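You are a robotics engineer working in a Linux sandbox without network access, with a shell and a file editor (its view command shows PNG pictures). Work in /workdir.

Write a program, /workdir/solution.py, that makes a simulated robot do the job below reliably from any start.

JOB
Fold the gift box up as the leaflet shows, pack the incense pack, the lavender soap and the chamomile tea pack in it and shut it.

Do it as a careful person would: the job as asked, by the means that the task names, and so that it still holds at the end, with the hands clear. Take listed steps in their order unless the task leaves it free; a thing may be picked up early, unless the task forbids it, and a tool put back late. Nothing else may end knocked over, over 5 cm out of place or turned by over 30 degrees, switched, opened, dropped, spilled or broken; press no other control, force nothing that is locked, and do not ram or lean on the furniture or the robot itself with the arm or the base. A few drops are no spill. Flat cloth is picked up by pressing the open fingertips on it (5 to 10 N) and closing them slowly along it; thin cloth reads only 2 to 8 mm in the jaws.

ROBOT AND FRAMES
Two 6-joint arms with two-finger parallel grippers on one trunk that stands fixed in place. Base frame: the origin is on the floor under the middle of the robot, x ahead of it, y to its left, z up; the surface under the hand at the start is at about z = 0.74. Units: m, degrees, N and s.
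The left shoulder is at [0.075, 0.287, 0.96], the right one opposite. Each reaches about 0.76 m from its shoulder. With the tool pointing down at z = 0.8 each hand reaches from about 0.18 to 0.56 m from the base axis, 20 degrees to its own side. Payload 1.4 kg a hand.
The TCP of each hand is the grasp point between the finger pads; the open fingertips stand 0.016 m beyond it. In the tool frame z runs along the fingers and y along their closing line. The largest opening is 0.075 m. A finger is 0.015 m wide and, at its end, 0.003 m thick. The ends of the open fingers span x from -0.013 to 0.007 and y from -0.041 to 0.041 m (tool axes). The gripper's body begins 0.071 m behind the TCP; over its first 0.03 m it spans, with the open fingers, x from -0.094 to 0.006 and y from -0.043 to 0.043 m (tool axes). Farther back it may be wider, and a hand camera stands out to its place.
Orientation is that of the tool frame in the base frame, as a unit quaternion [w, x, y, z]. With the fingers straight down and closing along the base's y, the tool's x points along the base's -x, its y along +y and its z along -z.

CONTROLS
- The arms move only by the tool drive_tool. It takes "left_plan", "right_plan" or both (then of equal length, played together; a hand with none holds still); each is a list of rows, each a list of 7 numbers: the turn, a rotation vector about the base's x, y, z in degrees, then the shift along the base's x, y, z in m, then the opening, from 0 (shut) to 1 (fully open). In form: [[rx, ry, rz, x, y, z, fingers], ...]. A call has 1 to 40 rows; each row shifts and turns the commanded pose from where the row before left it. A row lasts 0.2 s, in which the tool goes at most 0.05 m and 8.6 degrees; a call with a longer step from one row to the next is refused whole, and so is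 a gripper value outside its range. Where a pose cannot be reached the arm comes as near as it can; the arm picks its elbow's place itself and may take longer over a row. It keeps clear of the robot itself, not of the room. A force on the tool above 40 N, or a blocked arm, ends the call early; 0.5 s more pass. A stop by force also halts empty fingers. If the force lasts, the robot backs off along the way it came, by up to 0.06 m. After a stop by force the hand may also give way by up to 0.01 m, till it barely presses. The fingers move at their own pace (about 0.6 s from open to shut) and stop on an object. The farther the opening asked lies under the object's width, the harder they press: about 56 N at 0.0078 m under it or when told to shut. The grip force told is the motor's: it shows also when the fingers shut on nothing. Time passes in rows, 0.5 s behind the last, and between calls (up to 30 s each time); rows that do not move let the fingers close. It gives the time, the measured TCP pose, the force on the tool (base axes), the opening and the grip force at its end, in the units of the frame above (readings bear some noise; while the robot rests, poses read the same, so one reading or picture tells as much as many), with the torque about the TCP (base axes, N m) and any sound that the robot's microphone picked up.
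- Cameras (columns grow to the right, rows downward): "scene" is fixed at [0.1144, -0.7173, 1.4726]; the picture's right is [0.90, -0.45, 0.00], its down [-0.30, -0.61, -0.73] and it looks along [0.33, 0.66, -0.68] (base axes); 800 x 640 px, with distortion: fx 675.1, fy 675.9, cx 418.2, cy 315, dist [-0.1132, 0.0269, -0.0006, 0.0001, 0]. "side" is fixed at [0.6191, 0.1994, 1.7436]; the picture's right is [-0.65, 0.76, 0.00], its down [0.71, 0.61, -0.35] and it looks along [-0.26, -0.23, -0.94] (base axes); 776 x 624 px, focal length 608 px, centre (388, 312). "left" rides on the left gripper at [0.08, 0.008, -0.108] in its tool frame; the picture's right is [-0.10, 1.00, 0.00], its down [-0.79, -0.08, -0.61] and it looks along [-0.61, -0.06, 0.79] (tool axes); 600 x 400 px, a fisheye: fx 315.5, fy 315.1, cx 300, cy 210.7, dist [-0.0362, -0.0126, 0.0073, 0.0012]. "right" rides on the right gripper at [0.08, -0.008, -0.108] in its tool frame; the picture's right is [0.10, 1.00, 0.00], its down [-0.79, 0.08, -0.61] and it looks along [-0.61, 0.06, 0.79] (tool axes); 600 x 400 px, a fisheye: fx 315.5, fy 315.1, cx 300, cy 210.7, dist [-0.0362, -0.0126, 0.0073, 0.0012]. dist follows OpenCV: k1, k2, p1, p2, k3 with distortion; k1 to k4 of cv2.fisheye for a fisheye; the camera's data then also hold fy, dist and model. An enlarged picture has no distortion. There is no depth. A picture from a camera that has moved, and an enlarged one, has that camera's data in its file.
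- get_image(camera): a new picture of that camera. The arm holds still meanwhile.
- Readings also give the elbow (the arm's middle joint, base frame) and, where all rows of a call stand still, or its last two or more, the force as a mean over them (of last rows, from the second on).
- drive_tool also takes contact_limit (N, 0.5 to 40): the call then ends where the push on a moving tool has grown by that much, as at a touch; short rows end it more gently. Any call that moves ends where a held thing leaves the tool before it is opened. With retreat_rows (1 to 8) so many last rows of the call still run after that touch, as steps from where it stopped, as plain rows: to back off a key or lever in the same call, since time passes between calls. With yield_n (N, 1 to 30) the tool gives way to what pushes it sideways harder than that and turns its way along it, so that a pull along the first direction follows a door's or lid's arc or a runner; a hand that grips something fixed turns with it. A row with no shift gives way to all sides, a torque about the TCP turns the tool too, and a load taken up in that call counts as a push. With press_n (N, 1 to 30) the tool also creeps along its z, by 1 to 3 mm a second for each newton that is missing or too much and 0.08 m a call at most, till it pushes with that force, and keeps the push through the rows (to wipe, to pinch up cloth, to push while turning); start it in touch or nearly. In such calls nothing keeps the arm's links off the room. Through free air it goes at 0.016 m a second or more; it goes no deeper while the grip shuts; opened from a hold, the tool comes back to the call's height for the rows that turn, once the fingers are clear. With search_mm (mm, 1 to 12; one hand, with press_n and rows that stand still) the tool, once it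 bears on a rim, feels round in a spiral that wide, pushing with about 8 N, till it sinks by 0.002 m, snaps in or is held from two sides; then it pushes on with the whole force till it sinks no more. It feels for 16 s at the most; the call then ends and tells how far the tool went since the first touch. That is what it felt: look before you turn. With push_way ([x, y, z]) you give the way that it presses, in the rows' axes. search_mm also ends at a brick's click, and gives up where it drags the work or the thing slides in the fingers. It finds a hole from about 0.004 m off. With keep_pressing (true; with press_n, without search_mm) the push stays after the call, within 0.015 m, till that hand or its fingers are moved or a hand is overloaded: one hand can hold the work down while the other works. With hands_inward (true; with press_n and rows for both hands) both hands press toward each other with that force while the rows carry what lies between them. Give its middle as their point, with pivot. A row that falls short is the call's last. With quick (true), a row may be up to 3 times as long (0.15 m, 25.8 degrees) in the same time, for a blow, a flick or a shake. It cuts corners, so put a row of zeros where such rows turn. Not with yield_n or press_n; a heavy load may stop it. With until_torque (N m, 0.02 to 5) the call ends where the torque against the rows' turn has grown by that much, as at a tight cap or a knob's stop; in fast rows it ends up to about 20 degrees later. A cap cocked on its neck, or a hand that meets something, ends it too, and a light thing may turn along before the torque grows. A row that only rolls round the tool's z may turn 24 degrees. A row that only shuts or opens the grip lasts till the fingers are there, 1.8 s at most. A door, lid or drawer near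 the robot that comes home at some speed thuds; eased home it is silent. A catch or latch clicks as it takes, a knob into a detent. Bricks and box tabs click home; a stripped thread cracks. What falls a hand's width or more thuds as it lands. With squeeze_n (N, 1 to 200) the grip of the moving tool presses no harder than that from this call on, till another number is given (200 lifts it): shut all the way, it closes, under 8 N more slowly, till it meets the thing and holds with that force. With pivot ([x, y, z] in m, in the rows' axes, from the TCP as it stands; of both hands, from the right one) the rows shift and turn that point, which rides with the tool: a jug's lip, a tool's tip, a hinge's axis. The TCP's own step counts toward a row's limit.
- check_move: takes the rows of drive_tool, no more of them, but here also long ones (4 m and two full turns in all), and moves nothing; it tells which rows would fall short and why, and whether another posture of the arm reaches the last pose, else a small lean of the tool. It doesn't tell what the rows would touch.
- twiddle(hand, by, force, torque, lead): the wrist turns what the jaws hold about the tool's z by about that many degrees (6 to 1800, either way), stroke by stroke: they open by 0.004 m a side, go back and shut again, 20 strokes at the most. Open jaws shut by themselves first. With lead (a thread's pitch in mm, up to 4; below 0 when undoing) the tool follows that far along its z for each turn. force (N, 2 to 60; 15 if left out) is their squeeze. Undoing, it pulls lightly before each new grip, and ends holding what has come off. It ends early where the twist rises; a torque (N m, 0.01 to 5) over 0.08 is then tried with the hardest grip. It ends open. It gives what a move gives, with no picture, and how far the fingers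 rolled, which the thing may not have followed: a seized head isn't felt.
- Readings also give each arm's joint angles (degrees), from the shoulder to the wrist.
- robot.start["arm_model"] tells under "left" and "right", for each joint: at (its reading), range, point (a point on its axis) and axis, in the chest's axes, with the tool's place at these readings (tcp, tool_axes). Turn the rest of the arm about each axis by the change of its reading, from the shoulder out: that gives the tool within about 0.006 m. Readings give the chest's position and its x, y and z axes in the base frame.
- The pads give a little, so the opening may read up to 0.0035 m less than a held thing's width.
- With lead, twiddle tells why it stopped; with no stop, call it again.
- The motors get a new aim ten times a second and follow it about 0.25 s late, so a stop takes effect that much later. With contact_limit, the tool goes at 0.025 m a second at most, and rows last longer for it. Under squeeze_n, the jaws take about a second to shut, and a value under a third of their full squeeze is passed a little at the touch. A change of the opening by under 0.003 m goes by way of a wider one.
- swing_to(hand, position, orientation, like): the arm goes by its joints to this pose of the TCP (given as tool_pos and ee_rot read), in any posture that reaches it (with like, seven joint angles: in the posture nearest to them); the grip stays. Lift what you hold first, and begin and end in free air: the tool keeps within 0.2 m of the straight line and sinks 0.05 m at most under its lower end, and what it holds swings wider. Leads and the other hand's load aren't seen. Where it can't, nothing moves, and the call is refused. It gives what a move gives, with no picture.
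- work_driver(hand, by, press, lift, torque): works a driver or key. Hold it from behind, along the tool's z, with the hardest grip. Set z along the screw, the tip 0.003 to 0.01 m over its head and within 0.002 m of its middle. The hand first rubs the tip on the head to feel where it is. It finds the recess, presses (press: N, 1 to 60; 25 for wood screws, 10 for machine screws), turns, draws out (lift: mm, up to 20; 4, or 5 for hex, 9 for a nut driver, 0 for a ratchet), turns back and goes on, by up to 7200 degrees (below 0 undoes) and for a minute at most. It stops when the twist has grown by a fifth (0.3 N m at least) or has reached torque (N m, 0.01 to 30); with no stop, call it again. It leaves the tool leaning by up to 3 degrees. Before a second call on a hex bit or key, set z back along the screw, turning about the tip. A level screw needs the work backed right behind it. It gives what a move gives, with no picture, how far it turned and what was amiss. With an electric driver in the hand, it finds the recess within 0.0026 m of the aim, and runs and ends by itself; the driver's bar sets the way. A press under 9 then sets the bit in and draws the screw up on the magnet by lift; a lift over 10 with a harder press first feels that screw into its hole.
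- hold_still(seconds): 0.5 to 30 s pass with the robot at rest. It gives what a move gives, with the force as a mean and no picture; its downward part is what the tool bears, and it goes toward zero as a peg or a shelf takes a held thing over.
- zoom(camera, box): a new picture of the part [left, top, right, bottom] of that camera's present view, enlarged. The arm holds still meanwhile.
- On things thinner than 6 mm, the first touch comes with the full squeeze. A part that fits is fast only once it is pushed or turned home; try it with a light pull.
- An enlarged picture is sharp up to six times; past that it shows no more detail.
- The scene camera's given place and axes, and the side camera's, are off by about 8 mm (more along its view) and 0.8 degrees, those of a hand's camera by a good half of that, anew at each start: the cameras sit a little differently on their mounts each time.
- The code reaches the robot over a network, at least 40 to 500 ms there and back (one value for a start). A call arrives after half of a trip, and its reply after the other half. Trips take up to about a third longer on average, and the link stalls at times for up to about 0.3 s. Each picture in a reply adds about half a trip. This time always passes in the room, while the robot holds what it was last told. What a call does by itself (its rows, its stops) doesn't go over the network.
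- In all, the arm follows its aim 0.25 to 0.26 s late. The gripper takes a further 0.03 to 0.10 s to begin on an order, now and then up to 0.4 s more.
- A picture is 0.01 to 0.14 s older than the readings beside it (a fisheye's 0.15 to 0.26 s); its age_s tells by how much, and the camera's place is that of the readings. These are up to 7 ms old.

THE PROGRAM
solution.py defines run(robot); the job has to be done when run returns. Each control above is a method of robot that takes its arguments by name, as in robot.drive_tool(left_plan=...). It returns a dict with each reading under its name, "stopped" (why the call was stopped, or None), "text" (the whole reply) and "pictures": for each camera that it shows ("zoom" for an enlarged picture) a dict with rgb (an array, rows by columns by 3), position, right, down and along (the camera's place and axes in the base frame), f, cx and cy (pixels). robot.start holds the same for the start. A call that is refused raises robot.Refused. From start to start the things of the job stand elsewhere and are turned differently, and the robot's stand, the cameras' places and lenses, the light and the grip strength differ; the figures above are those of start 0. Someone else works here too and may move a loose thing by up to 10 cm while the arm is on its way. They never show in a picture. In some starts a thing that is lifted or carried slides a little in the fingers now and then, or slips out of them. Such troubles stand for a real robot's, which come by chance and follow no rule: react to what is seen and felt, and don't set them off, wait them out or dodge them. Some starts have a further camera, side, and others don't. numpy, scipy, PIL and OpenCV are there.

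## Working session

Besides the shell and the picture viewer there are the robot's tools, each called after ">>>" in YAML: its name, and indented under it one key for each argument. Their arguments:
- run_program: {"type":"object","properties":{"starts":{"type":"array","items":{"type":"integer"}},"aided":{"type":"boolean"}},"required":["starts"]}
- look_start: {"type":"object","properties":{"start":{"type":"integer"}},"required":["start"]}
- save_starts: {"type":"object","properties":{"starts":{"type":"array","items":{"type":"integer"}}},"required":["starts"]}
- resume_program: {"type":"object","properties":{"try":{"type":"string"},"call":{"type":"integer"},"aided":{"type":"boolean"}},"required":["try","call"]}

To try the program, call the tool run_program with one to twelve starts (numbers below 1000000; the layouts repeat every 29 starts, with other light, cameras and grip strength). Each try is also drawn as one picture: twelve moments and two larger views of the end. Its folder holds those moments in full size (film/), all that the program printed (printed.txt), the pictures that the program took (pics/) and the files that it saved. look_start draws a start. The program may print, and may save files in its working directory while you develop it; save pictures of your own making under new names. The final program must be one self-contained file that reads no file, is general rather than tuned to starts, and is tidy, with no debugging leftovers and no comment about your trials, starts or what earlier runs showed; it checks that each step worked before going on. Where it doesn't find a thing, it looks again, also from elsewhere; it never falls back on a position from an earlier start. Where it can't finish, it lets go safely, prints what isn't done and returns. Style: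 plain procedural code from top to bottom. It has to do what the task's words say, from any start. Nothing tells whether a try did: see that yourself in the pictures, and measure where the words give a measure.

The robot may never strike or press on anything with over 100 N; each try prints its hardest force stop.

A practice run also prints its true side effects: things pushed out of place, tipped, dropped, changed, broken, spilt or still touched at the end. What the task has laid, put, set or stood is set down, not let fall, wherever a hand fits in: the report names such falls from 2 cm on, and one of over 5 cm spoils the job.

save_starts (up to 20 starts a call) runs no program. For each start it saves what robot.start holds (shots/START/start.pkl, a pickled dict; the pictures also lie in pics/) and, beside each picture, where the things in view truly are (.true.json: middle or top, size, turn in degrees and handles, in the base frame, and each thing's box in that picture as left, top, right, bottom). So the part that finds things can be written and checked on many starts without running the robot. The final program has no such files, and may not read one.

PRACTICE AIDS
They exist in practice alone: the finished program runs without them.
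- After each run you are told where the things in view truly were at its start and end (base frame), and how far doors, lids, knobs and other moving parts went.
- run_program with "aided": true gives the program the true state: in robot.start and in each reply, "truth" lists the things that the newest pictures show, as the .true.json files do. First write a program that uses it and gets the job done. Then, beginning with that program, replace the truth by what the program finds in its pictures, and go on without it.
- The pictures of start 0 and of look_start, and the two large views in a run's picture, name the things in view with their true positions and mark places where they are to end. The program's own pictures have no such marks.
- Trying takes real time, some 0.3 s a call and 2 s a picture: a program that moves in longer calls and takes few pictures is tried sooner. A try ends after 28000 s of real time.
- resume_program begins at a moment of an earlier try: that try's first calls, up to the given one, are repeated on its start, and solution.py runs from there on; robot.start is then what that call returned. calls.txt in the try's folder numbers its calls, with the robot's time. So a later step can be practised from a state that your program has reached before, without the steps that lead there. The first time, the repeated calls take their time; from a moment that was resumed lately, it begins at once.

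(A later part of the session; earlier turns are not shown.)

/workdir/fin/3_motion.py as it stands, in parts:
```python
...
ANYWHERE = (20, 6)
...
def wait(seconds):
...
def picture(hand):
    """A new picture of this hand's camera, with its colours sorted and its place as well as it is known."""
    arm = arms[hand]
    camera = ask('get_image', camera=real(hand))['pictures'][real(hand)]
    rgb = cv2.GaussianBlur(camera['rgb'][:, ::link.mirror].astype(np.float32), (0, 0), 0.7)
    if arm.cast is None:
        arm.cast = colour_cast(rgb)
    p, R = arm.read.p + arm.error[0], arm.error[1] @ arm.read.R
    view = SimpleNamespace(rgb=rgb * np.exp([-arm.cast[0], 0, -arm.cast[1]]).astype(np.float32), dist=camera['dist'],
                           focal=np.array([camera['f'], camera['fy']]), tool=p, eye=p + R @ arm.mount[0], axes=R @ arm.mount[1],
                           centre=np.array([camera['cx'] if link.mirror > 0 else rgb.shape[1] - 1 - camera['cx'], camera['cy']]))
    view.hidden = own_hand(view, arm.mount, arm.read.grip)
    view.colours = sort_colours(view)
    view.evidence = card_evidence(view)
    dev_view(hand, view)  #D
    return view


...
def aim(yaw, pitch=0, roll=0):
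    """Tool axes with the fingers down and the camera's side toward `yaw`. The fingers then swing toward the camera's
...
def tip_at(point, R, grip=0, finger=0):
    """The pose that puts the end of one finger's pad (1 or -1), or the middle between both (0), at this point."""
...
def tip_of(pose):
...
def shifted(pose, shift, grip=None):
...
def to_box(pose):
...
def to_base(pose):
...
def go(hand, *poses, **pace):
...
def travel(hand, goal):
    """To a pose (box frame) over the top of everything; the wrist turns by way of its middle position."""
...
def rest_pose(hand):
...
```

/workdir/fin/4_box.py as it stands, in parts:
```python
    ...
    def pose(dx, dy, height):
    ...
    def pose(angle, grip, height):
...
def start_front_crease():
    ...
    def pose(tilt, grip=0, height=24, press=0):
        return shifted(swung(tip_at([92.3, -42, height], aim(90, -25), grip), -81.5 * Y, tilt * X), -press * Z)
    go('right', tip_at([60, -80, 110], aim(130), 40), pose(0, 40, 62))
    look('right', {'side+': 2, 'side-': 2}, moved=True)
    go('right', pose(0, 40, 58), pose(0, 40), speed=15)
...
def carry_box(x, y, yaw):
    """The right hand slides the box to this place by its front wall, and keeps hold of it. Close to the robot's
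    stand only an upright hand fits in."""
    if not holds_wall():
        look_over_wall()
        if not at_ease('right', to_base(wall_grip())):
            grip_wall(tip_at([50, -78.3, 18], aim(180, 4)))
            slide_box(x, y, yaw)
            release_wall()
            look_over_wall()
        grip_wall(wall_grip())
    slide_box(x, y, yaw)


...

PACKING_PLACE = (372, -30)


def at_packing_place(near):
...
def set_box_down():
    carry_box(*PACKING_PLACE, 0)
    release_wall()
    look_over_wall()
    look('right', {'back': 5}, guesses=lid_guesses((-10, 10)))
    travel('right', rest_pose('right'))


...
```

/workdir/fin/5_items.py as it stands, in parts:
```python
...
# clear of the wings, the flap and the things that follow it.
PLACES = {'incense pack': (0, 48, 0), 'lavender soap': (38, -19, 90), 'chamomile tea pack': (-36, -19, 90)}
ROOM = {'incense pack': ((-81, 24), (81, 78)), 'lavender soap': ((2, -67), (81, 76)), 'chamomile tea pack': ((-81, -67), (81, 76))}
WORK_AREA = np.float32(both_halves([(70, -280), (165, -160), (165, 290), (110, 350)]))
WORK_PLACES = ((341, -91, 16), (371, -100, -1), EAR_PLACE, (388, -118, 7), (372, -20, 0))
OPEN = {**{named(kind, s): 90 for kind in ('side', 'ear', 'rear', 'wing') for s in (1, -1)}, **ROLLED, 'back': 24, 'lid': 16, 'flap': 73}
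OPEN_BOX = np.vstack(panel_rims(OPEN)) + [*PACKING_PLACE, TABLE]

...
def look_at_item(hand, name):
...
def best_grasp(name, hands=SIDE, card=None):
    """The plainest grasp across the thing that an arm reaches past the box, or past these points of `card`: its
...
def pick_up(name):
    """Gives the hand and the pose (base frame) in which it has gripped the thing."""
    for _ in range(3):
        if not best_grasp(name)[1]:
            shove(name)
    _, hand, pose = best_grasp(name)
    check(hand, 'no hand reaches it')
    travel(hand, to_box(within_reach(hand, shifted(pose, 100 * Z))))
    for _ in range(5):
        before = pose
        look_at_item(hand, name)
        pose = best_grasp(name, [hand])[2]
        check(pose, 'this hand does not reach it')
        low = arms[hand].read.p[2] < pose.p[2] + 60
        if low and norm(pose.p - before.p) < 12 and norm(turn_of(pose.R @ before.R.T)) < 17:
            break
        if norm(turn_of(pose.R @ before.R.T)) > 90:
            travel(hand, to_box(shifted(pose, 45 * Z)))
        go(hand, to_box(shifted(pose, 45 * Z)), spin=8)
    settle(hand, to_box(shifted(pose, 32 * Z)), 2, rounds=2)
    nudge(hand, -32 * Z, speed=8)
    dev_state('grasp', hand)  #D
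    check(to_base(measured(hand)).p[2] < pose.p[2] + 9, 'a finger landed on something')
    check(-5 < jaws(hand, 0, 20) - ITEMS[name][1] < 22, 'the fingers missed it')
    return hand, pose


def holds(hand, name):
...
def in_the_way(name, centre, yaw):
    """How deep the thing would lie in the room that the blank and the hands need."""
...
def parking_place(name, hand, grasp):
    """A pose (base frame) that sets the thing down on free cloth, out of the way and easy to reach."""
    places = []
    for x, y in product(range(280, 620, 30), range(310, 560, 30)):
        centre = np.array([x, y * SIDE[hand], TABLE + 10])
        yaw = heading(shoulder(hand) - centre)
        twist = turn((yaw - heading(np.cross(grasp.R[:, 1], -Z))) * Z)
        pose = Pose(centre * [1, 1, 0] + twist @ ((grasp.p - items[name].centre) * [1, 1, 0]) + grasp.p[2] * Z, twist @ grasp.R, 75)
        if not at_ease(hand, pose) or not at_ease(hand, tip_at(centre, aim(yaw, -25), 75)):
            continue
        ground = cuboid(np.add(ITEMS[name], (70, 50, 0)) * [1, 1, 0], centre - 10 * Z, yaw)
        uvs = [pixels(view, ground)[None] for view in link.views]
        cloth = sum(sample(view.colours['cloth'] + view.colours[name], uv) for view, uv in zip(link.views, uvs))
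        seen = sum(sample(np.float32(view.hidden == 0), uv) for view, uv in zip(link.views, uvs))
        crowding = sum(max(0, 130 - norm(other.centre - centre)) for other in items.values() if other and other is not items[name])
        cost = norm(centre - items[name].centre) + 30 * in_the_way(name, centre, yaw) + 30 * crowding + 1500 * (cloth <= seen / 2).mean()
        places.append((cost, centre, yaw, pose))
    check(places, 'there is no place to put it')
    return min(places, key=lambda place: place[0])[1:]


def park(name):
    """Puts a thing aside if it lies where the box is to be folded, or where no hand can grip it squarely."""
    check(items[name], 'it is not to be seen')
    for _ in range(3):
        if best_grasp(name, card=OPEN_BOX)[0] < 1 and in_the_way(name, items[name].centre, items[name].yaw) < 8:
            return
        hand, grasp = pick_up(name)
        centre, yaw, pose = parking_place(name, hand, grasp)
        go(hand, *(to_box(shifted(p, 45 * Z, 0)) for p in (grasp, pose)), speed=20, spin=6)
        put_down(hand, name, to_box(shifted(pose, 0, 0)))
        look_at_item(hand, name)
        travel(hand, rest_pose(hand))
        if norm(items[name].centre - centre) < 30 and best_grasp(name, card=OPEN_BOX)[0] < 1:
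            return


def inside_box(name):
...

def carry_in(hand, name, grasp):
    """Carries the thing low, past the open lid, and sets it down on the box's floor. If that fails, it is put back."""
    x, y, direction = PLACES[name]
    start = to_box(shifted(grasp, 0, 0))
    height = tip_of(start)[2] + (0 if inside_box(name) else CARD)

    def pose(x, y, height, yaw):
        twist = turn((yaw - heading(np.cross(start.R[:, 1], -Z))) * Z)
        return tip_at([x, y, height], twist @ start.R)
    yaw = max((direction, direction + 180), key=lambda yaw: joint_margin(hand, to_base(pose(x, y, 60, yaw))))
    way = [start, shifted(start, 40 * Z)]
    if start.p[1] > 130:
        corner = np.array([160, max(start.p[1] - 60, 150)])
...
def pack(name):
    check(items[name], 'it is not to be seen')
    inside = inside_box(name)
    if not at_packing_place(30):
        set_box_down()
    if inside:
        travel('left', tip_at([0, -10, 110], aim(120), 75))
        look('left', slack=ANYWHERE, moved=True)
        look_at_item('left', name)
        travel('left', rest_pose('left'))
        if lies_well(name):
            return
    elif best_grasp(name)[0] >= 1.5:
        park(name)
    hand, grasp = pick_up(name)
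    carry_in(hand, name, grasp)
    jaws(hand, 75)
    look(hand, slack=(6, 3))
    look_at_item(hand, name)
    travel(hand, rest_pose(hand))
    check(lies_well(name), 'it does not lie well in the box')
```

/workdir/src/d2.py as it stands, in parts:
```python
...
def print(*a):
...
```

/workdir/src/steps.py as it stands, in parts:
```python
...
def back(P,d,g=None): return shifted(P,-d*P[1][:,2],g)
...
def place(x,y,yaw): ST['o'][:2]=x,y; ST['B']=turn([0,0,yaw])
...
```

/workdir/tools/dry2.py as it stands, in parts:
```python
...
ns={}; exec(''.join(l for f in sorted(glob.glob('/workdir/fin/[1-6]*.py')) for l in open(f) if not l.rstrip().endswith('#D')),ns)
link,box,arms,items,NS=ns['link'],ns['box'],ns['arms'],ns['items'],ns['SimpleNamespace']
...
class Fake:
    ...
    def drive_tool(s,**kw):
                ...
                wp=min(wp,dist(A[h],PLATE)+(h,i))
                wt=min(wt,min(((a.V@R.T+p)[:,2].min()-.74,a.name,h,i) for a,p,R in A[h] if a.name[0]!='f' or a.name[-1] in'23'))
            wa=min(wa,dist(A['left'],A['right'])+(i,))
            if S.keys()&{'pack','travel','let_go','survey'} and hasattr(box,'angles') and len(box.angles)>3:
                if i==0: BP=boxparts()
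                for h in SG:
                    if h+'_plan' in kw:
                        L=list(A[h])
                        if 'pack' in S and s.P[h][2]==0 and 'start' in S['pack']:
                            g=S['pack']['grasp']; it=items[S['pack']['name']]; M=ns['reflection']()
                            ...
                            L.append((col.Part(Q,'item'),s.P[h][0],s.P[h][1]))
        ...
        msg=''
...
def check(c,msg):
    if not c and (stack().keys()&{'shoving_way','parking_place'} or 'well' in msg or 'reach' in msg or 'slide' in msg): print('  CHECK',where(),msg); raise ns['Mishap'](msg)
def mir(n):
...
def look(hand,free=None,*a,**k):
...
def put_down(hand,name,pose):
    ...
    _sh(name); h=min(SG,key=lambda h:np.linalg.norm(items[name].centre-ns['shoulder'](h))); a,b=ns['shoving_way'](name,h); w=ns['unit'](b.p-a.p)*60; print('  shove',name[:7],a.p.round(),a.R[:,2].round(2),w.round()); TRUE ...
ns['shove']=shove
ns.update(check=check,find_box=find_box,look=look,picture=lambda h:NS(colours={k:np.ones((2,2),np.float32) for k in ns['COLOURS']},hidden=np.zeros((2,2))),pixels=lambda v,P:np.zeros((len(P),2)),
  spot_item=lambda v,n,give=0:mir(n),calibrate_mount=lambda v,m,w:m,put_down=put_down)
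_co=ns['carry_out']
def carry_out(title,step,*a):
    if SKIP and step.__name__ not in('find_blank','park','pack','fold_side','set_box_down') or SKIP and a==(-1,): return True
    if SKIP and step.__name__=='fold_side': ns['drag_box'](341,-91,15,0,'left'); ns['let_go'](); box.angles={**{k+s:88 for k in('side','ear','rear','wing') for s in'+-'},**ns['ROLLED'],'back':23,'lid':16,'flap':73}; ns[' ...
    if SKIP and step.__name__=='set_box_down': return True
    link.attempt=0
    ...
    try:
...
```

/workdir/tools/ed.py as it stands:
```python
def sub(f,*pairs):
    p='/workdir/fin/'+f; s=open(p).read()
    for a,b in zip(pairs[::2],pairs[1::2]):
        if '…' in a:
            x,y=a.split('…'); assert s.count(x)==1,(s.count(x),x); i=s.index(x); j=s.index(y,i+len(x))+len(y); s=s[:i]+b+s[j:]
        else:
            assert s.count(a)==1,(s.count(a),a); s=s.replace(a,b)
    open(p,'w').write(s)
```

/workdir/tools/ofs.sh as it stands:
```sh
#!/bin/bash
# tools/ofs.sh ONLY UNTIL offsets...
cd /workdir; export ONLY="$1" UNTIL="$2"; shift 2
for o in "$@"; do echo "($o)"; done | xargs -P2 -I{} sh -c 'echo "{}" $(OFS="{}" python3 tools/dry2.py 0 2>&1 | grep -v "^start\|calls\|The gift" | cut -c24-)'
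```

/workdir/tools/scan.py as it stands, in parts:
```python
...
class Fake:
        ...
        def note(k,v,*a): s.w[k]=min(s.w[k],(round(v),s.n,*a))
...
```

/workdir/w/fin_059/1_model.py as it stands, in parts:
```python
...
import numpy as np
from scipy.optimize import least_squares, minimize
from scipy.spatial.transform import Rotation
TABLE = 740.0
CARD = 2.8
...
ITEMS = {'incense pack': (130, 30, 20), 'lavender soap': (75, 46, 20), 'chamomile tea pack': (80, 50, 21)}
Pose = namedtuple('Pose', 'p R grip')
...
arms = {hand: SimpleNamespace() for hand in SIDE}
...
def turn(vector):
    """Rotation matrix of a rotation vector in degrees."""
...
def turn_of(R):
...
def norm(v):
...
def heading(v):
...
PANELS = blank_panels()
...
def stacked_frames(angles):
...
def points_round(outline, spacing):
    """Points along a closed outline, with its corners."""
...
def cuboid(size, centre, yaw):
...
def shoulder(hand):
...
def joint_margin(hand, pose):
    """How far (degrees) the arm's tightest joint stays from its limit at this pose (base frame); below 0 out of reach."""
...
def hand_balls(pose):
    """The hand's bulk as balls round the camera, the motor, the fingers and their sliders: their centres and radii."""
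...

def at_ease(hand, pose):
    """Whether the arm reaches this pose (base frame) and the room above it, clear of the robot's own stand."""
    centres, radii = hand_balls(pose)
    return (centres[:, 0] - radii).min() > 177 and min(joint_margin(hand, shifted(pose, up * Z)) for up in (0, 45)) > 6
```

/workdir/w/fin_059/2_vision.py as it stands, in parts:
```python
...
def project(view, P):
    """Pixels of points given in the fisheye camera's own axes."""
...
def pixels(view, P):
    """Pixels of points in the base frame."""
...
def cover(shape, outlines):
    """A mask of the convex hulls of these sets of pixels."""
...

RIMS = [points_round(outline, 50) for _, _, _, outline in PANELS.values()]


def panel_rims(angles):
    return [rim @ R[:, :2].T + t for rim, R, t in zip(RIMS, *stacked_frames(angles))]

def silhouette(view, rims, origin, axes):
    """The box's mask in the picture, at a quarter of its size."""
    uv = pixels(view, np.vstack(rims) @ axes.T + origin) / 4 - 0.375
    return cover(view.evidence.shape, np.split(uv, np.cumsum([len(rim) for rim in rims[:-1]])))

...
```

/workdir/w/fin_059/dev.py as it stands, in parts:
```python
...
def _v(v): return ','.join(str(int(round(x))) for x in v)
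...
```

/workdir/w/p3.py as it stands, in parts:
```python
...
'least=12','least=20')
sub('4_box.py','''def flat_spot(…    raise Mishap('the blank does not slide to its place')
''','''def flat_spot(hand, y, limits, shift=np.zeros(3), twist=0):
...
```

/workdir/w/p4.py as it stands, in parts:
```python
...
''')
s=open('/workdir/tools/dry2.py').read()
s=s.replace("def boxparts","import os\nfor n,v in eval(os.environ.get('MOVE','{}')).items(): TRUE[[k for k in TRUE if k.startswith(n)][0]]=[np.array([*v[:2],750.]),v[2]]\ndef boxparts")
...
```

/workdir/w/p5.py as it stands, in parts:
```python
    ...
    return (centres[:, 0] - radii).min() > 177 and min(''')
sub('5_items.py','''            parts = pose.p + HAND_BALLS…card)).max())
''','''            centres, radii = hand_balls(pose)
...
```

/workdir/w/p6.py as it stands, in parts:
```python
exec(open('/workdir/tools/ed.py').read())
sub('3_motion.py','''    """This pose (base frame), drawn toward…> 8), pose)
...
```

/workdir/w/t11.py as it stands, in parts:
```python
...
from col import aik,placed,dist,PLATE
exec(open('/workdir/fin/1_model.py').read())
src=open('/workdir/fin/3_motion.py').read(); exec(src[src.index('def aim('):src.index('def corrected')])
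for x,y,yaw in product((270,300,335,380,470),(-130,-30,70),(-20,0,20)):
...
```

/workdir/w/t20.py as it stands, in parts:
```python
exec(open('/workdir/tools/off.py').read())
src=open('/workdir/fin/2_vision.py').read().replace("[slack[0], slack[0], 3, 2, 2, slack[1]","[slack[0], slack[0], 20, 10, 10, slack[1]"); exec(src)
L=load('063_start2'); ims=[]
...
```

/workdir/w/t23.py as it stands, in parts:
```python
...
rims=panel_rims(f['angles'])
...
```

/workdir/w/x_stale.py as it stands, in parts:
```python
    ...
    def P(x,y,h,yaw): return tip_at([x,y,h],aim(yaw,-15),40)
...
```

```bash
cd /workdir; cp -r fin w/fin_067; cat > w/e.py <<'E'
exec(open('tools/ed.py').read())
sub('2_vision.py',
'''    uv = pixels(view, np.vstack(rims) @ axes.T + origin) / 4 - 0.375
…rims[:-1]])))''',
'''    P = (np.vstack(rims) @ axes.T + origin - view.eye) @ view.axes
    uv, ahead = project(view, P) / 4 - 0.375, P[:, 2] > -20
    return cover(view.evidence.shape, [uv[part] for part in (RIM_PANEL == np.arange(len(rims))[:, None]) & ahead if part.any()])''',
'''RIMS = [points_round(outline, 50) for _, _, _, outline in PANELS.values()]
''','''RIMS = [points_round(outline, 50) for _, _, _, outline in PANELS.values()]
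RIM_PANEL = np.repeat(np.arange(len(RIMS)), [len(rim) for rim in RIMS])
''')
sub('3_motion.py',
'''    """A new picture of this hand's camera, with its colours sorted and its place as well as it is known."""
    arm = arms[hand]
''','''    """A new picture of this hand's camera once the arm is at rest, with its colours sorted and its place as well as it
    is known."""
    arm = arms[hand]
    for _ in range(5):
        before = arm.read.p
        wait(0.5)
        if norm(arm.read.p - before) < 3:
            break
''')
sub('4_box.py',
'''-press * Z)
    go('right', tip_at([60, -80, 110], aim(130), 40), pose(0, 40, 62))''','''-press * Z)
    go('left', rest_pose('left'))
    go('right', tip_at([60, -80, 110], aim(130), 40), pose(0, 40, 62))''')
E
python3 w/e.py; python3 w/t23.py | tail -2; grep -n "leant" -B12 -A8 runs/063_start*/log.txt | cut -c1-200 | head -60; grep -l "leant" runs/06*/* 2>/dev/null | head
```

```text
0.012992455993294216
0.2765732416710735
runs/063_start2/log.txt-164-749 jaws r w29.3 tip 238,-315,4 e 0,-1,1 F 3,-1,1 | 
runs/063_start2/log.txt-165-754 look#67 r n35 b0.02 d 95,-44,-1 t 0,1,10 est 372,-30,1 true 277,30,-8
runs/063_start2/log.txt-166-766 jaws r w39.3 tip 393,-314,11 e 1,-1,3 F 8,2,-1 | 
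runs/063_start2/log.txt-167-768 !! the box has been moved
runs/063_start2/log.txt-168-768 == pack the incense pack 1
runs/063_start2/log.txt-169-784 find_box [3944, 3975] est 275,25,-8 true 277,30,-8
runs/063_start2/log.txt-170-784 item#71 survey incense q0.77 at 606,-344,750,21 inbox 381,-317,10 err -11,-1,0,-1
runs/063_start2/log.txt-171-784 item#71 survey lavende q0.86 at 487,365,750,11 inbox 161,368,10 err -5,-6,0,3
runs/063_start2/log.txt-172-784 item#71 survey chamomi q0.83 at 342,363,750,15 inbox 17,344,10 err -3,-11,0,1
runs/063_start2/log.txt-173-793 look#72 r n76 b0.01 d -8,1,0 t 1,0,0 est 275,25,-8 true 277,30,-8
runs/063_start2/log.txt-174-802 look#73 r n85 b0.01 d 1,0,0 t 1,1,0 est 283,22,-9 true 277,30,-8
runs/063_start2/log.txt-175-810 jaws r w8.9 tip 50,-78,18 e 0,0,0 F 0,-1,1 | 
runs/063_start2/log.txt:176:810 >> the right forearm leant on something, up to 5 N
runs/063_start2/log.txt:177:813 >> the right forearm leant on something, up to 10 N
runs/063_start2/log.txt-178-814 jaws r w13.3 tip 46,-84,27 e -4,-5,9 F -4,-3,2 | top79
runs/063_start2/log.txt:179:814 >> the right forearm leant on something, up to 16 N
runs/063_start2/log.txt-180-816 jaws r w29.9 tip 49,-89,27 e -1,-10,9 F -2,-2,2 | 
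runs/063_start2/log.txt:181:816 >> the right forearm leant on something, up to 5 N
runs/063_start2/log.txt-182-821 look#74 r n163 b0.01 d 7,10,0 t 0,-1,0 est 372,-30,0 true 363,-33,1
runs/063_start2/log.txt-183-828 jaws r w8.8 tip 2,-78,17 e 1,0,1 F 0,1,1 | 
runs/063_start2/log.txt-184-830 jaws r w13.6 tip 1,-80,17 e 1,-1,1 F 0,-1,1 | 
runs/063_start2/log.txt-185-832 jaws r w30.0 tip 1,-80,16 e 1,-1,0 F 1,0,0 | 
runs/063_start2/log.txt-186-838 look#75 r n154 b0.01 d -1,4,0 t 1,-1,-1 est 372,-30,0 true 370,-27,2
runs/063_start2/log.txt-187-838 look#76 r n153 b0.00 d 0,1,0 t -1,0,0 back15(16) est 372,-34,1 true 370,-27,2
runs/063_start2/log.txt-188-848 item#77 near incense q0.65 at 606,-343,750,201 inbox 230,-313,10 err -11,0,0,-1
runs/063_start2/log.txt-189-850 item#78 near incense q0.69 at 617,-340,746,21 inbox 241,-310,6 err 0,3,-4,-1
--
runs/063_start6/log.txt-163-765 grasp l w74.9 tip 84,425,6 e 0,0,3 F 0,0,1 | 
runs/063_start6/log.txt-164-768 jaws l w48.8 tip 83,425,5 e -1,1,2 F 2,1,1 | 
runs/063_start6/log.txt-165-777 look#72 l n52 b0.01 d 18,1,-2 t 0,0,5 est 360,-43,-3 true 346,-40,-8
runs/063_start6/log.txt-166-780 look#73 l n50 b0.02 d 0,0,0 t 0,-1,1 est 343,-45,-9 true 346,-40,-8
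runs/063_start6/log.txt-167-785 jaws l w58.6 tip -35,-20,10 e -1,0,1 F 0,0,0 | 
runs/063_start6/log.txt-168-788 jaws l w75.0 tip -36,-19,77 e -2,1,-2 F 0,0,-1 | 
runs/063_start6/log.txt-169-788 look#74 l n72 b0.02 d 0,1,0 t 0,0,0 est 343,-45,-9 true 346,-40,-8
runs/063_start6/log.txt-170-788 item#75 near chamomi q0.40 at 305,-62,752,79 inbox -35,-23,12 err -3,-6,-1,-2
runs/063_start6/log.txt-171-794 == shut the lid 0
runs/063_start6/log.txt-172-798 look#76 r n111 b0.01 d 3,-10,0 t 1,0,-2 est 343,-45,-9 true 346,-40,-8
runs/063_start6/log.txt-173-804 look#77 r n115 b0.01 d 0,-1,-1 t 1,0,0 est 340,-32,-7 true 346,-40,-8
runs/063_start6/log.txt-174-809 STOP stopped in row 1 (right hand): the arm was blocked; the commanded pose is n
runs/063_start6/log.txt:175:809 >> the right forearm leant on something, up to 16 N
runs/063_start6/log.txt-176-813 jaws r w0.0 tip 52,-71,24 e 2,7,6 F 1,2,3 | top86 inner94
runs/063_start6/log.txt-177-813 !! the fingers missed the front wall
runs/063_start6/log.txt-178-813 == shut the lid 1
runs/063_start6/log.txt-179-829 find_box [1556, 1446, 1613, 1560, 1713, 1425, 2033, 2413, 2420, 2421] est 340,-40,-10 true 344,-41,-9
runs/063_start6/log.txt-180-845 look#82 l n271 b0.00 d -4,6,-1 t -1,0,0 back24(25) lid14(14) est 340,-40,-10 true 344,-41,-9
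runs/063_start6/log.txt-181-853 look#83 r n124 b0.01 d 2,-8,0 t -1,-2,-1 est 343,-46,-10 true 344,-41,-9
runs/063_start6/log.txt-182-859 look#84 r n131 b0.00 d -1,1,0 t -1,-2,0 est 340,-37,-8 true 344,-41,-9
runs/063_start6/log.txt-183-866 jaws r w8.8 tip 52,-82,19 e 2,-3,1 F -1,-1,0 | inner95 back25
runs/062_start2/log.txt
runs/063_start2/log.txt
runs/063_start6/log.txt
```

```bash
cd /workdir; cat > w/e.py <<'E'
exec(open('tools/ed.py').read())
sub('4_box.py','tip_at([50, -78.3, 18], aim(180, 4))','tip_at([28, -78.3, 20], aim(180, 4))',
'''PACKING_PLACE = (372, -30)
…< near
''','''PACKING_PLACE = (372, -30, 12)


def at_packing_place(near):
    return max(norm(box.origin[:2] - PACKING_PLACE[:2]), 3 * abs(heading(box.axes[:, 0]) - PACKING_PLACE[2])) < near
''','carry_box(*PACKING_PLACE, 0)','carry_box(*PACKING_PLACE)')
sub('1_model.py','''def at_ease(hand, pose):
…> 6
''','''def at_ease(hand, pose, above=45):
    """Whether the arm reaches this pose (base frame) and so much room above it, clear of the robot's own stand."""
    centres, radii = hand_balls(pose)
    return (centres[:, 0] - radii).min() > 177 and min(joint_margin(hand, shifted(pose, up * Z)) for up in (0, above)) > 6
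''')
sub('5_items.py',
"{'incense pack': (0, 48, 0), 'lavender soap': (38, -19, 90), 'chamomile tea pack': (-36, -19, 90)}",
"{'incense pack': (0, 52, 0), 'lavender soap': (38, -15, 90), 'chamomile tea pack': (-36, -15, 90)}",
"((-81, 24), (81, 78))","((-81, 28), (81, 81))",
"(388, -118, 7), (372, -20, 0))","(388, -118, 7), PACKING_PLACE)",
"OPEN_BOX = np.vstack(panel_rims(OPEN)) + [*PACKING_PLACE, TABLE]","OPEN_BOX = np.vstack(panel_rims(OPEN)) @ turn(PACKING_PLACE[2] * Z).T + [*PACKING_PLACE[:2], TABLE]",
'''def park(name):
…< 1:
            return
        hand, grasp = pick_up(name)
…< 1:
            return
''','''def put_aside(hand, name, grasp):
    """Sets the held thing down at a parking place, and tells whether it lies there."""
    centre, _, pose = parking_place(name, hand, grasp)
    go(hand, *(to_box(shifted(p, 45 * Z, 0)) for p in (grasp, pose)), speed=20, spin=6)
    put_down(hand, name, to_box(shifted(pose, 0, 0)))
    look_at_item(hand, name)
    return norm(items[name].centre - centre) < 30


def park(name):
    """Puts a thing aside if it lies where the box is to be folded, or where no hand can grip it squarely."""
    check(items[name], 'it is not to be seen')
    parked = False
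    for _ in range(3):
        if best_grasp(name, card=OPEN_BOX)[0] < 1 and (parked or in_the_way(name, items[name].centre, items[name].yaw) < 8):
            return
        hand, grasp = pick_up(name)
        parked = put_aside(hand, name, grasp)
        travel(hand, rest_pose(hand))
''',
'''def carry_in(hand, name, grasp):
…        raise
''','''def placed(name, grasp, height=0):
    """The two poses (box frame) in which a hand that has this grasp (base frame) holds the thing over its place."""
    x, y, direction = PLACES[name]
    start = to_box(grasp)
    height += tip_of(start)[2] + (0 if inside_box(name) else CARD)
    return [tip_at([x, y, height], turn((yaw - heading(np.cross(start.R[:, 1], -Z))) * Z) @ start.R) for yaw in (direction, direction + 180)]


def headroom(pose, load, width, card):
    """How far a hand and the points of its load (tool frame) must be lifted from this pose to pass well over the card."""
    centres, radii = hand_balls(pose._replace(grip=width))
    offsets = card - np.vstack([centres, pose.p + load @ pose.R.T])[:, None]
    cap = (np.r_[radii, np.zeros(len(load))][:, None] + 30) ** 2 - norm(offsets[..., :2]) ** 2
    return (offsets[..., 2] + np.sqrt(abs(cap)))[cap > 0].max(initial=42)


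def way_in(hand, name, grasp):
    """The lowest way (box frame) that takes the held thing past the open lid, or else over it, to above its place.
    None if the arm can follow none, or if the hand leans too far to fit into the box."""
    def twist(pose):
        return (heading(pose.R[:, 0]) - heading(home - pose.p) + 180) % 360 - 180
    start, home = to_box(shifted(grasp, 0, 0)), (shoulder(hand) - box.origin) @ box.axes
    load = (cuboid(ITEMS[name], items[name].centre, items[name].yaw) - grasp.p) @ grasp.R
    card = np.vstack(panel_rims(box.angles, [points_round(panel[3], 15) for panel in PANELS.values()]))
    ways = [(np.inf, None)]
    for end, lane, early in product(placed(name, grasp), ((), ((160, 280), (160, 110)), ((180, 280), (175, 110))), (1, 0.5, 2)):
        corners = [start.p, *([x, min(y, start.p[1]), start.p[2]] for x, y in lane), end.p]
        points = np.vstack([*(np.linspace(a, b, int(norm(b - a) / 20) + 1, endpoint=False) for a, b in zip(corners, corners[1:])), end.p])
        twists = np.interp(np.linspace(0, 1, len(points)) ** early, (0, 1), (twist(start), twist(end)))
        poses = [Pose(p, turn((heading(home - p) + t - heading(start.R[:, 0])) * Z) @ start.R, 0) for p, t in zip(points, twists)]
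        lifts = maximum_filter1d([headroom(pose, load, ITEMS[name][1], card) for pose in poses], 3)
        way = [shifted(pose, lift * Z) for pose, lift in zip(poses, lifts)]
        if start.R[2, 2] < -0.88 and all(at_ease(hand, to_base(pose), 10) for pose in way):
            ways.append((lifts.sum() + abs(twists).mean() + abs(twists[-1]), way))
    return min(ways, key=lambda way: way[0])[1]


def carry_in(hand, name, grasp, way):
    """Carries the thing along this way and sets it down on the box's floor. If that fails, it is put back."""
    end = min(placed(name, grasp), key=lambda pose: norm(turn_of(pose.R @ way[-1].R.T)))
    way_back = [to_base(pose) for pose in way[::-1]]
    link.note('way', hand, [round(tip_of(p)[2]) for p in way], _v(way[len(way) // 2].p), round(heading(end.R[:, 0])))  #D
    go(hand, *way, speed=22, spin=8)
    try:
        check(holds(hand, name), 'it slipped out of the fingers')
        look(hand, slack=ANYWHERE, moved=True)
        check(at_packing_place(45), 'the box has been moved')
        go(hand, shifted(end, 60 * Z))
        look(hand, slack=(6, 3), moved=True)
        put_down(hand, name, end)
    except Mishap:
        if holds(hand, name):
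            go(hand, *map(to_box, way_back), speed=22, spin=8)
            put_down(hand, name, to_box(shifted(grasp, 0, 0)))
        raise
''',
'''    elif best_grasp(name)[0] >= 1.5:
…    carry_in(hand, name, grasp)
''','''    for _ in range(3):
        hand, grasp = pick_up(name)
        way = way_in(hand, name, grasp)
        if way:
            break
        put_aside(hand, name, grasp)
    check(way, 'the arm finds no way to carry it into the box')
    carry_in(hand, name, grasp, way)
''',
'''def placed(name, grasp, height=0):
    """The two poses (box frame) in which a hand that has this grasp (base frame) holds the thing over its place."""''',
'''def placed(name, grasp):
    """The two poses (box frame) in which a hand that has this grasp (base frame) sets the thing down at its place."""''',
'height += tip_of(start)','height = tip_of(start)',
"        places.append((cost, centre, yaw, pose))","        places.append((cost, centre, pose))",
"centre, _, pose = parking_place","centre, pose = parking_place",
'"""A pose (base frame) that sets the thing down on free cloth, out of the way and easy to reach."""',
'"""A place on free cloth, out of the way and easy to reach, and the pose (base frame) that sets the thing down there."""')
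sub('2_vision.py','''def panel_rims(angles):
    return [rim @ R[:, :2].T + t for rim, R, t in zip(RIMS, *stacked_frames(angles))]''','''def panel_rims(angles, rims=RIMS):
    return [rim @ R[:, :2].T + t for rim, R, t in zip(rims, *stacked_frames(angles))]''')
sub('1_model.py','from scipy.optimize','from scipy.ndimage import maximum_filter1d\nfrom scipy.optimize')
E
python3 w/e.py
python3 - <<'E'
p='/workdir/tools/dry2.py'; s=open(p).read()
s=s.replace("if 'pack' in S and s.P[h][2]==0 and 'start' in S['pack']:","if 'pack' in S and s.P[h][2]==0 and S.keys()&{'carry_in','put_aside'}:")
s=s.replace("ns['place_box'](372,-30,0)","ns['place_box'](*ns['PACKING_PLACE'])")
s=s.replace("ns['shove']=shove\n","""ns['shove']=shove
_wi=ns['way_in']
def way_in(hand,name,grasp):
    import time; t=time.time(); w=_wi(hand,name,grasp); OFS or print('  way',name[:4],hand,grasp.p[:2].round(),'tilt',round(np.degrees(np.arccos(-grasp.R[2,2]))),w and (len(w),' '.join(str(round(ns['tip_of'](p)[2])) for p in w[::2]),int(max(p.p[0] for p in w[len(w)//2:])),round(ns['heading'](w[-1].R[:,0]))),round(time.time()-t,1)); return w
ns['way_in']=way_in
""")
s=s.replace("or 'reach' in msg","or 'no way' in msg or 'reach' in msg")
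open(p,'w').write(s)
E
for s in 0 2 6 14; do echo $s; done | xargs -P2 -I{} sh -c 'python3 tools/dry2.py {} skip > w/dry_{}.txt 2>&1'; for s in 0 2 6 14; do grep -v "table -[0-9] \|table [0-9] " w/dry_$s.txt | cut -c1-200; done
```

```text
Traceback (most recent call last):
  File "/workdir/tools/dry2.py", line 10, in <module>
    ns={}; exec(''.join(l for f in sorted(glob.glob('/workdir/fin/[1-6]*.py')) for l in open(f) if not l.rstrip().endswith('#D')),ns)
           ~~~~^^^^^^^^^^^^^^^^^^^^^^^^^^^^^^^^^^^^^^^^^^^^^^^^^^^^^^^^^^^^^^^^^^^^^^^^^^^^^^^^^^^^^^^^^^^^^^^^^^^^^^^^^^^^^^^^^^^^^^
  File "<string>", line 1401, in <module>
ValueError: operands could not be broadcast together with shapes (153,3) (4,) 
Traceback (most recent call last):
  File "/workdir/tools/dry2.py", line 10, in <module>
    ns={}; exec(''.join(l for f in sorted(glob.glob('/workdir/fin/[1-6]*.py')) for l in open(f) if not l.rstrip().endswith('#D')),ns)
           ~~~~^^^^^^^^^^^^^^^^^^^^^^^^^^^^^^^^^^^^^^^^^^^^^^^^^^^^^^^^^^^^^^^^^^^^^^^^^^^^^^^^^^^^^^^^^^^^^^^^^^^^^^^^^^^^^^^^^^^^^^
  File "<string>", line 1401, in <module>
ValueError: operands could not be broadcast together with shapes (153,3) (4,) 
Traceback (most recent call last):
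  File "/workdir/tools/dry2.py", line 10, in <module>
    ns={}; exec(''.join(l for f in sorted(glob.glob('/workdir/fin/[1-6]*.py')) for l in open(f) if not l.rstrip().endswith('#D')),ns)
           ~~~~^^^^^^^^^^^^^^^^^^^^^^^^^^^^^^^^^^^^^^^^^^^^^^^^^^^^^^^^^^^^^^^^^^^^^^^^^^^^^^^^^^^^^^^^^^^^^^^^^^^^^^^^^^^^^^^^^^^^^^
  File "<string>", line 1401, in <module>
ValueError: operands could not be broadcast together with shapes (153,3) (4,) 
Traceback (most recent call last):
  File "/workdir/tools/dry2.py", line 10, in <module>
    ns={}; exec(''.join(l for f in sorted(glob.glob('/workdir/fin/[1-6]*.py')) for l in open(f) if not l.rstrip().endswith('#D')),ns)
           ~~~~^^^^^^^^^^^^^^^^^^^^^^^^^^^^^^^^^^^^^^^^^^^^^^^^^^^^^^^^^^^^^^^^^^^^^^^^^^^^^^^^^^^^^^^^^^^^^^^^^^^^^^^^^^^^^^^^^^^^^^
  File "<string>", line 1401, in <module>
ValueError: operands could not be broadcast together with shapes (153,3) (4,) Traceback (most recent call last):
  File "/workdir/w/e.py", line 18, in <module>
    sub('5_items.py',
    ~~~^^^^^^^^^^^^^^
    "{'incense pack': (0, 48, 0), 'lavender soap': (38, -19, 90), 'chamomile tea pack': (-36, -19, 90)}",
    ^^^^^^^^^^^^^^^^^^^^^^^^^^^^^^^^^^^^^^^^^^^^^^^^^^^^^^^^^^^^^^^^^^^^^^^^^^^^^^^^^^^^^^^^^^^^^^^^^^^^^
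    ...<106 lines>...
    '"""A pose (base frame) that sets the thing down on free cloth, out of the way and easy to reach."""',
    ^^^^^^^^^^^^^^^^^^^^^^^^^^^^^^^^^^^^^^^^^^^^^^^^^^^^^^^^^^^^^^^^^^^^^^^^^^^^^^^^^^^^^^^^^^^^^^^^^^^^^^
    '"""A place on free cloth, out of the way and easy to reach, and the pose (base frame) that sets the thing down there."""')
    ^^^^^^^^^^^^^^^^^^^^^^^^^^^^^^^^^^^^^^^^^^^^^^^^^^^^^^^^^^^^^^^^^^^^^^^^^^^^^^^^^^^^^^^^^^^^^^^^^^^^^^^^^^^^^^^^^^^^^^^^^^^
  File "<string>", line 5, in sub
ValueError: too many values to unpack (expected 2)
```

```bash
cd /workdir; python3 - <<'E'
s=open('w/e.py').read()
a=s.index("sub('4_box.py'"); b=s.index("sub('5_items.py'")
s=s[:a]+s[b:]
s=s.replace("""'''def park(name):
…< 1:
            return
        hand, grasp = pick_up(name)
…< 1:
            return
'''""","""'''def park(name):
…< 30 and best_grasp(name, card=OPEN_BOX)[0] < 1:
            return
'''""")
open('w/e.py','w').write(s)
E
python3 w/e.py
cat > tools/dr.sh <<'E'
#!/bin/bash
# tools/dr.sh "args" starts...
cd /workdir; A="$1"; shift
for s in "$@"; do echo $s; done | xargs -P2 -I{} sh -c "python3 tools/dry2.py {} $A > w/dry_{}.txt 2>&1"; for s in "$@"; do grep -v "table -[0-9] \|table [0-9] \|  put \|The gift\|calls" w/dry_$s.txt | cut -c1-200; done
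E
chmod +x tools/dr.sh; tools/dr.sh skip 0 2 6 14
```

```text
start 0
Traceback (most recent call last):
  File "/workdir/tools/dry2.py", line 119, in <module>
  File "<string>", line 1695, in run
  File "/workdir/tools/dry2.py", line 111, in carry_out
    step(*a)
    ~~~~^^^^
  File "<string>", line 1635, in pack
  File "/workdir/tools/dry2.py", line 98, in way_in
    import time; t=time.time(); w=_wi(hand,name,grasp); OFS or print('  way',name[:4],hand,grasp.p[:2].round(),'tilt',round(np.degrees(np.arccos(-grasp.R[2,2]))),w and (len(w),' '.join(str(round(ns['t
                                  ~~~^^^^^^^^^^^^^^^^^
  File "<string>", line 1592, in way_in
  File "<string>", line 1592, in <genexpr>
TypeError: unsupported operand type(s) for -: 'list' and 'list'
start 2
  41 /7 drag_box/drag_stroke/ask  plate 12 ('hand3', 'plate', 'left', 4)
  42 /4 drag_box/drag_stroke/ask  plate 11 ('hand3', 'plate', 'left', 1)
Traceback (most recent call last):
  File "/workdir/tools/dry2.py", line 119, in <module>
  File "<string>", line 1695, in run
  File "/workdir/tools/dry2.py", line 111, in carry_out
    step(*a)
    ~~~~^^^^
  File "<string>", line 1635, in pack
  File "/workdir/tools/dry2.py", line 98, in way_in
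    import time; t=time.time(); w=_wi(hand,name,grasp); OFS or print('  way',name[:4],hand,grasp.p[:2].round(),'tilt',round(np.degrees(np.arccos(-grasp.R[2,2]))),w and (len(w),' '.join(str(round(ns['t
                                  ~~~^^^^^^^^^^^^^^^^^
  File "<string>", line 1592, in way_in
  File "<string>", line 1592, in <genexpr>
TypeError: unsupported operand type(s) for -: 'list' and 'list'
start 6
Traceback (most recent call last):
  File "/workdir/tools/dry2.py", line 119, in <module>
  File "<string>", line 1695, in run
  File "/workdir/tools/dry2.py", line 111, in carry_out
    step(*a)
    ~~~~^^^^
  File "<string>", line 1635, in pack
  File "/workdir/tools/dry2.py", line 98, in way_in
    import time; t=time.time(); w=_wi(hand,name,grasp); OFS or print('  way',name[:4],hand,grasp.p[:2].round(),'tilt',round(np.degrees(np.arccos(-grasp.R[2,2]))),w and (len(w),' '.join(str(round(ns['t
                                  ~~~^^^^^^^^^^^^^^^^^
  File "<string>", line 1592, in way_in
  File "<string>", line 1592, in <genexpr>
TypeError: unsupported operand type(s) for -: 'list' and 'list'
start 14
Traceback (most recent call last):
  File "/workdir/tools/dry2.py", line 119, in <module>
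  File "<string>", line 1695, in run
  File "/workdir/tools/dry2.py", line 111, in carry_out
    step(*a)
    ~~~~^^^^
  File "<string>", line 1635, in pack
  File "/workdir/tools/dry2.py", line 98, in way_in
    import time; t=time.time(); w=_wi(hand,name,grasp); OFS or print('  way',name[:4],hand,grasp.p[:2].round(),'tilt',round(np.degrees(np.arccos(-grasp.R[2,2]))),w and (len(w),' '.join(str(round(ns['t
                                  ~~~^^^^^^^^^^^^^^^^^
  File "<string>", line 1592, in way_in
  File "<string>", line 1592, in <genexpr>
TypeError: unsupported operand type(s) for -: 'list' and 'list'
```

```bash
cd /workdir; cat > w/e.py <<'E'
exec(open('tools/ed.py').read())
sub('5_items.py',"corners = [start.p, *([x, min(y, start.p[1]), start.p[2]] for x, y in lane), end.p]","corners = np.array([start.p, *([x, min(y, start.p[1]), start.p[2]] for x, y in lane), end.p])")
E
python3 w/e.py; tools/dr.sh skip 0 2 6 14
```

```text
start 0
  way ince right [ 465. -408.] tilt 15 (24, '46 47 47 47 47 48 48 84 85 85 70 80', 3, 180) 0.5
  35 /2 pack/carry_in/ask  box 14 ('item', 'rear-', 'right', 0)
  way lave left [506. 307.] tilt 15 (22, '46 46 46 46 46 46 50 83 84 84 84', 175, 90) 0.4
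  way cham left [573. 127.] tilt 25 (16, '47 88 103 103 99 85 77 78', 87, 90) 0.4
start 2
  41 /7 drag_box/drag_stroke/ask  plate 12 ('hand3', 'plate', 'left', 4)
  42 /4 drag_box/drag_stroke/ask  plate 11 ('hand3', 'plate', 'left', 1)
  way ince right [ 611. -345.] tilt 25 (24, '47 47 47 47 47 48 62 85 85 84 84 81', 76, -180) 0.5
  64 /2 pack/carry_in/ask  box 14 ('item', 'rear+', 'right', 0)
  way lave left [516. 310.] tilt 15 (22, '46 46 46 83 90 90 80 83 84 84 84', 175, 90) 0.5
  way cham left [366. 369.] tilt 15 (31, '46 46 46 46 46 47 88 95 95 84 84 84 84 84 66 78', 176, 90) 0.6
start 6
  way ince right [ 631. -321.] tilt 25 (23, '47 47 47 47 48 48 85 85 85 84 84 80', 93, 180) 0.5
  46 /2 pack/carry_in/ask  box 14 ('item', 'rear+', 'right', 0)
  way lave left [336. 428.] tilt 15 (31, '46 46 46 46 46 46 46 48 79 83 79 80 84 84 84 79', 177, 90) 0.6
  way cham left [465. 378.] tilt 15 (28, '46 46 46 46 46 46 46 46 104 104 85 84 79 78', 175, 90) 0.5
start 14
  way ince right [ 366. -428.] tilt 15 (24, '46 47 47 47 47 48 48 85 85 85 81 80', -4, 180) 0.7
  53 /2 pack/carry_in/ask  box 14 ('item', 'rear-', 'right', 0)
  way lave left [617. 209.] tilt 25 (17, '47 47 65 96 103 104 97 84 80', 163, 90) 0.3
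  way cham left [475. 368.] tilt 15 (28, '46 46 46 46 46 46 46 46 104 105 85 84 78 78', 175, 90) 0.5
```

```bash
cd /workdir; python3 - <<'E'
import json,glob
for s in range(20):
    T={}
    for f in glob.glob(f'shots/{s}/pics/*.true.json'):
        for t in json.load(open(f))['things']: T.setdefault(t['name'],t)
    o=[(n,t) for n,t in T.items() if 'now' not in t and not any(k in n for k in('gift','incense','soap','tea'))]
    print(s,[(n,[round(x*1000) for x in t.get('centre',t.get('top'))],[round(x*1000) for x in t.get('size',[])],round(t.get('yaw',0))) for n,t in o])
E
tools/ofs.sh "shut" "#" 0,0,0 20,0,0 -20,0,0 0,20,0 0,-20,0 0,0,8 0,0,-8 -20,-20,8 20,20,8 -20,20,8 2>&1 | cut -c1-200
```

```text
0 []
1 []
2 []
3 []
4 []
5 []
6 []
7 []
8 []
9 []
10 []
11 []
12 []
13 []
14 []
15 []
16 []
17 []
18 []
19 []
(20,0,0) (8, 'l', 'lid/lid_is_shut/travel') (42, 'hut_lid/get_behind_lid') (26,)
(0,0,0) (9, 'l', 'lid/lid_is_shut/travel') (27, 'hut_lid/get_behind_lid') (26,)
(-20,0,0) (8, 'l', 'lid/lid_is_shut/travel') (15, 'hut_lid/get_behind_lid') (26,)
(0,20,0) (8, 'l', 'lid/lid_is_shut/travel') (27, 'hut_lid/get_behind_lid') (26,)
(0,0,8) (8, 'l', 'lid/lid_is_shut/travel') (15, 'hut_lid/get_behind_lid') (26,)
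(0,-20,0) (8, 'l', 'lid/lid_is_shut/travel') (27, 'hut_lid/get_behind_lid') (26,)
(-20,-20,8) (8, 'l', 'lid/lid_is_shut/travel') (15, 'hut_lid/get_behind_lid') (26,)
(0,0,-8) (8, 'l', 'lid/lid_is_shut/travel') (60, '/look_over_wall/travel') (26,)
(20,20,8) (8, 'l', 'lid/lid_is_shut/travel') (13, 'hut_lid/get_behind_lid') (26,)
(-20,20,8) (9, 'l', 'lid/lid_is_shut/travel') (15, 'hut_lid/get_behind_lid') (26,)
```

```bash
cd /workdir; cat > w/e.py <<'E'
exec(open('tools/ed.py').read())
sub('5_items.py',"((160, 280), (160, 110)), ((180, 280), (175, 110))","((165, 280), (145, 110)), ((185, 280), (160, 110))")
E
python3 w/e.py; cat tools/mont.py | head -20; python3 tools/mont.py v/a.jpg 3 520 $(for s in 0 2 6 14 17 19; do ls shots/$s/pics/*scene.png; done)
```

```text
import cv2,sys,numpy as np
def mont(files,out,cols,w=None,labels=None):
    ims=[]
    for i,f in enumerate(files):
        im=cv2.imread(f) if isinstance(f,str) else f
        if w: im=cv2.resize(im,(w,int(im.shape[0]*w/im.shape[1])),interpolation=cv2.INTER_AREA)
        im=im.copy()
        if labels: cv2.putText(im,str(labels[i]),(4,18),0,0.55,(0,255,255),2)
        ims.append(im)
    H=max(i.shape[0] for i in ims);W=max(i.shape[1] for i in ims)
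    rows=(len(ims)+cols-1)//cols
    o=np.zeros((rows*H,cols*W,3),np.uint8)
    for k,i in enumerate(ims):
        o[k//cols*H:k//cols*H+i.shape[0],k%cols*W:k%cols*W+i.shape[1]]=i
    cv2.imwrite(out,o)
if __name__=='__main__':
    out=sys.argv[1];cols=int(sys.argv[2]);w=int(sys.argv[3]);fs=sys.argv[4:]
    mont(fs,out,cols,w,[f.split('/')[-1][:-4] if 'shots' not in f else f.split('/')[1] for f in fs])
```

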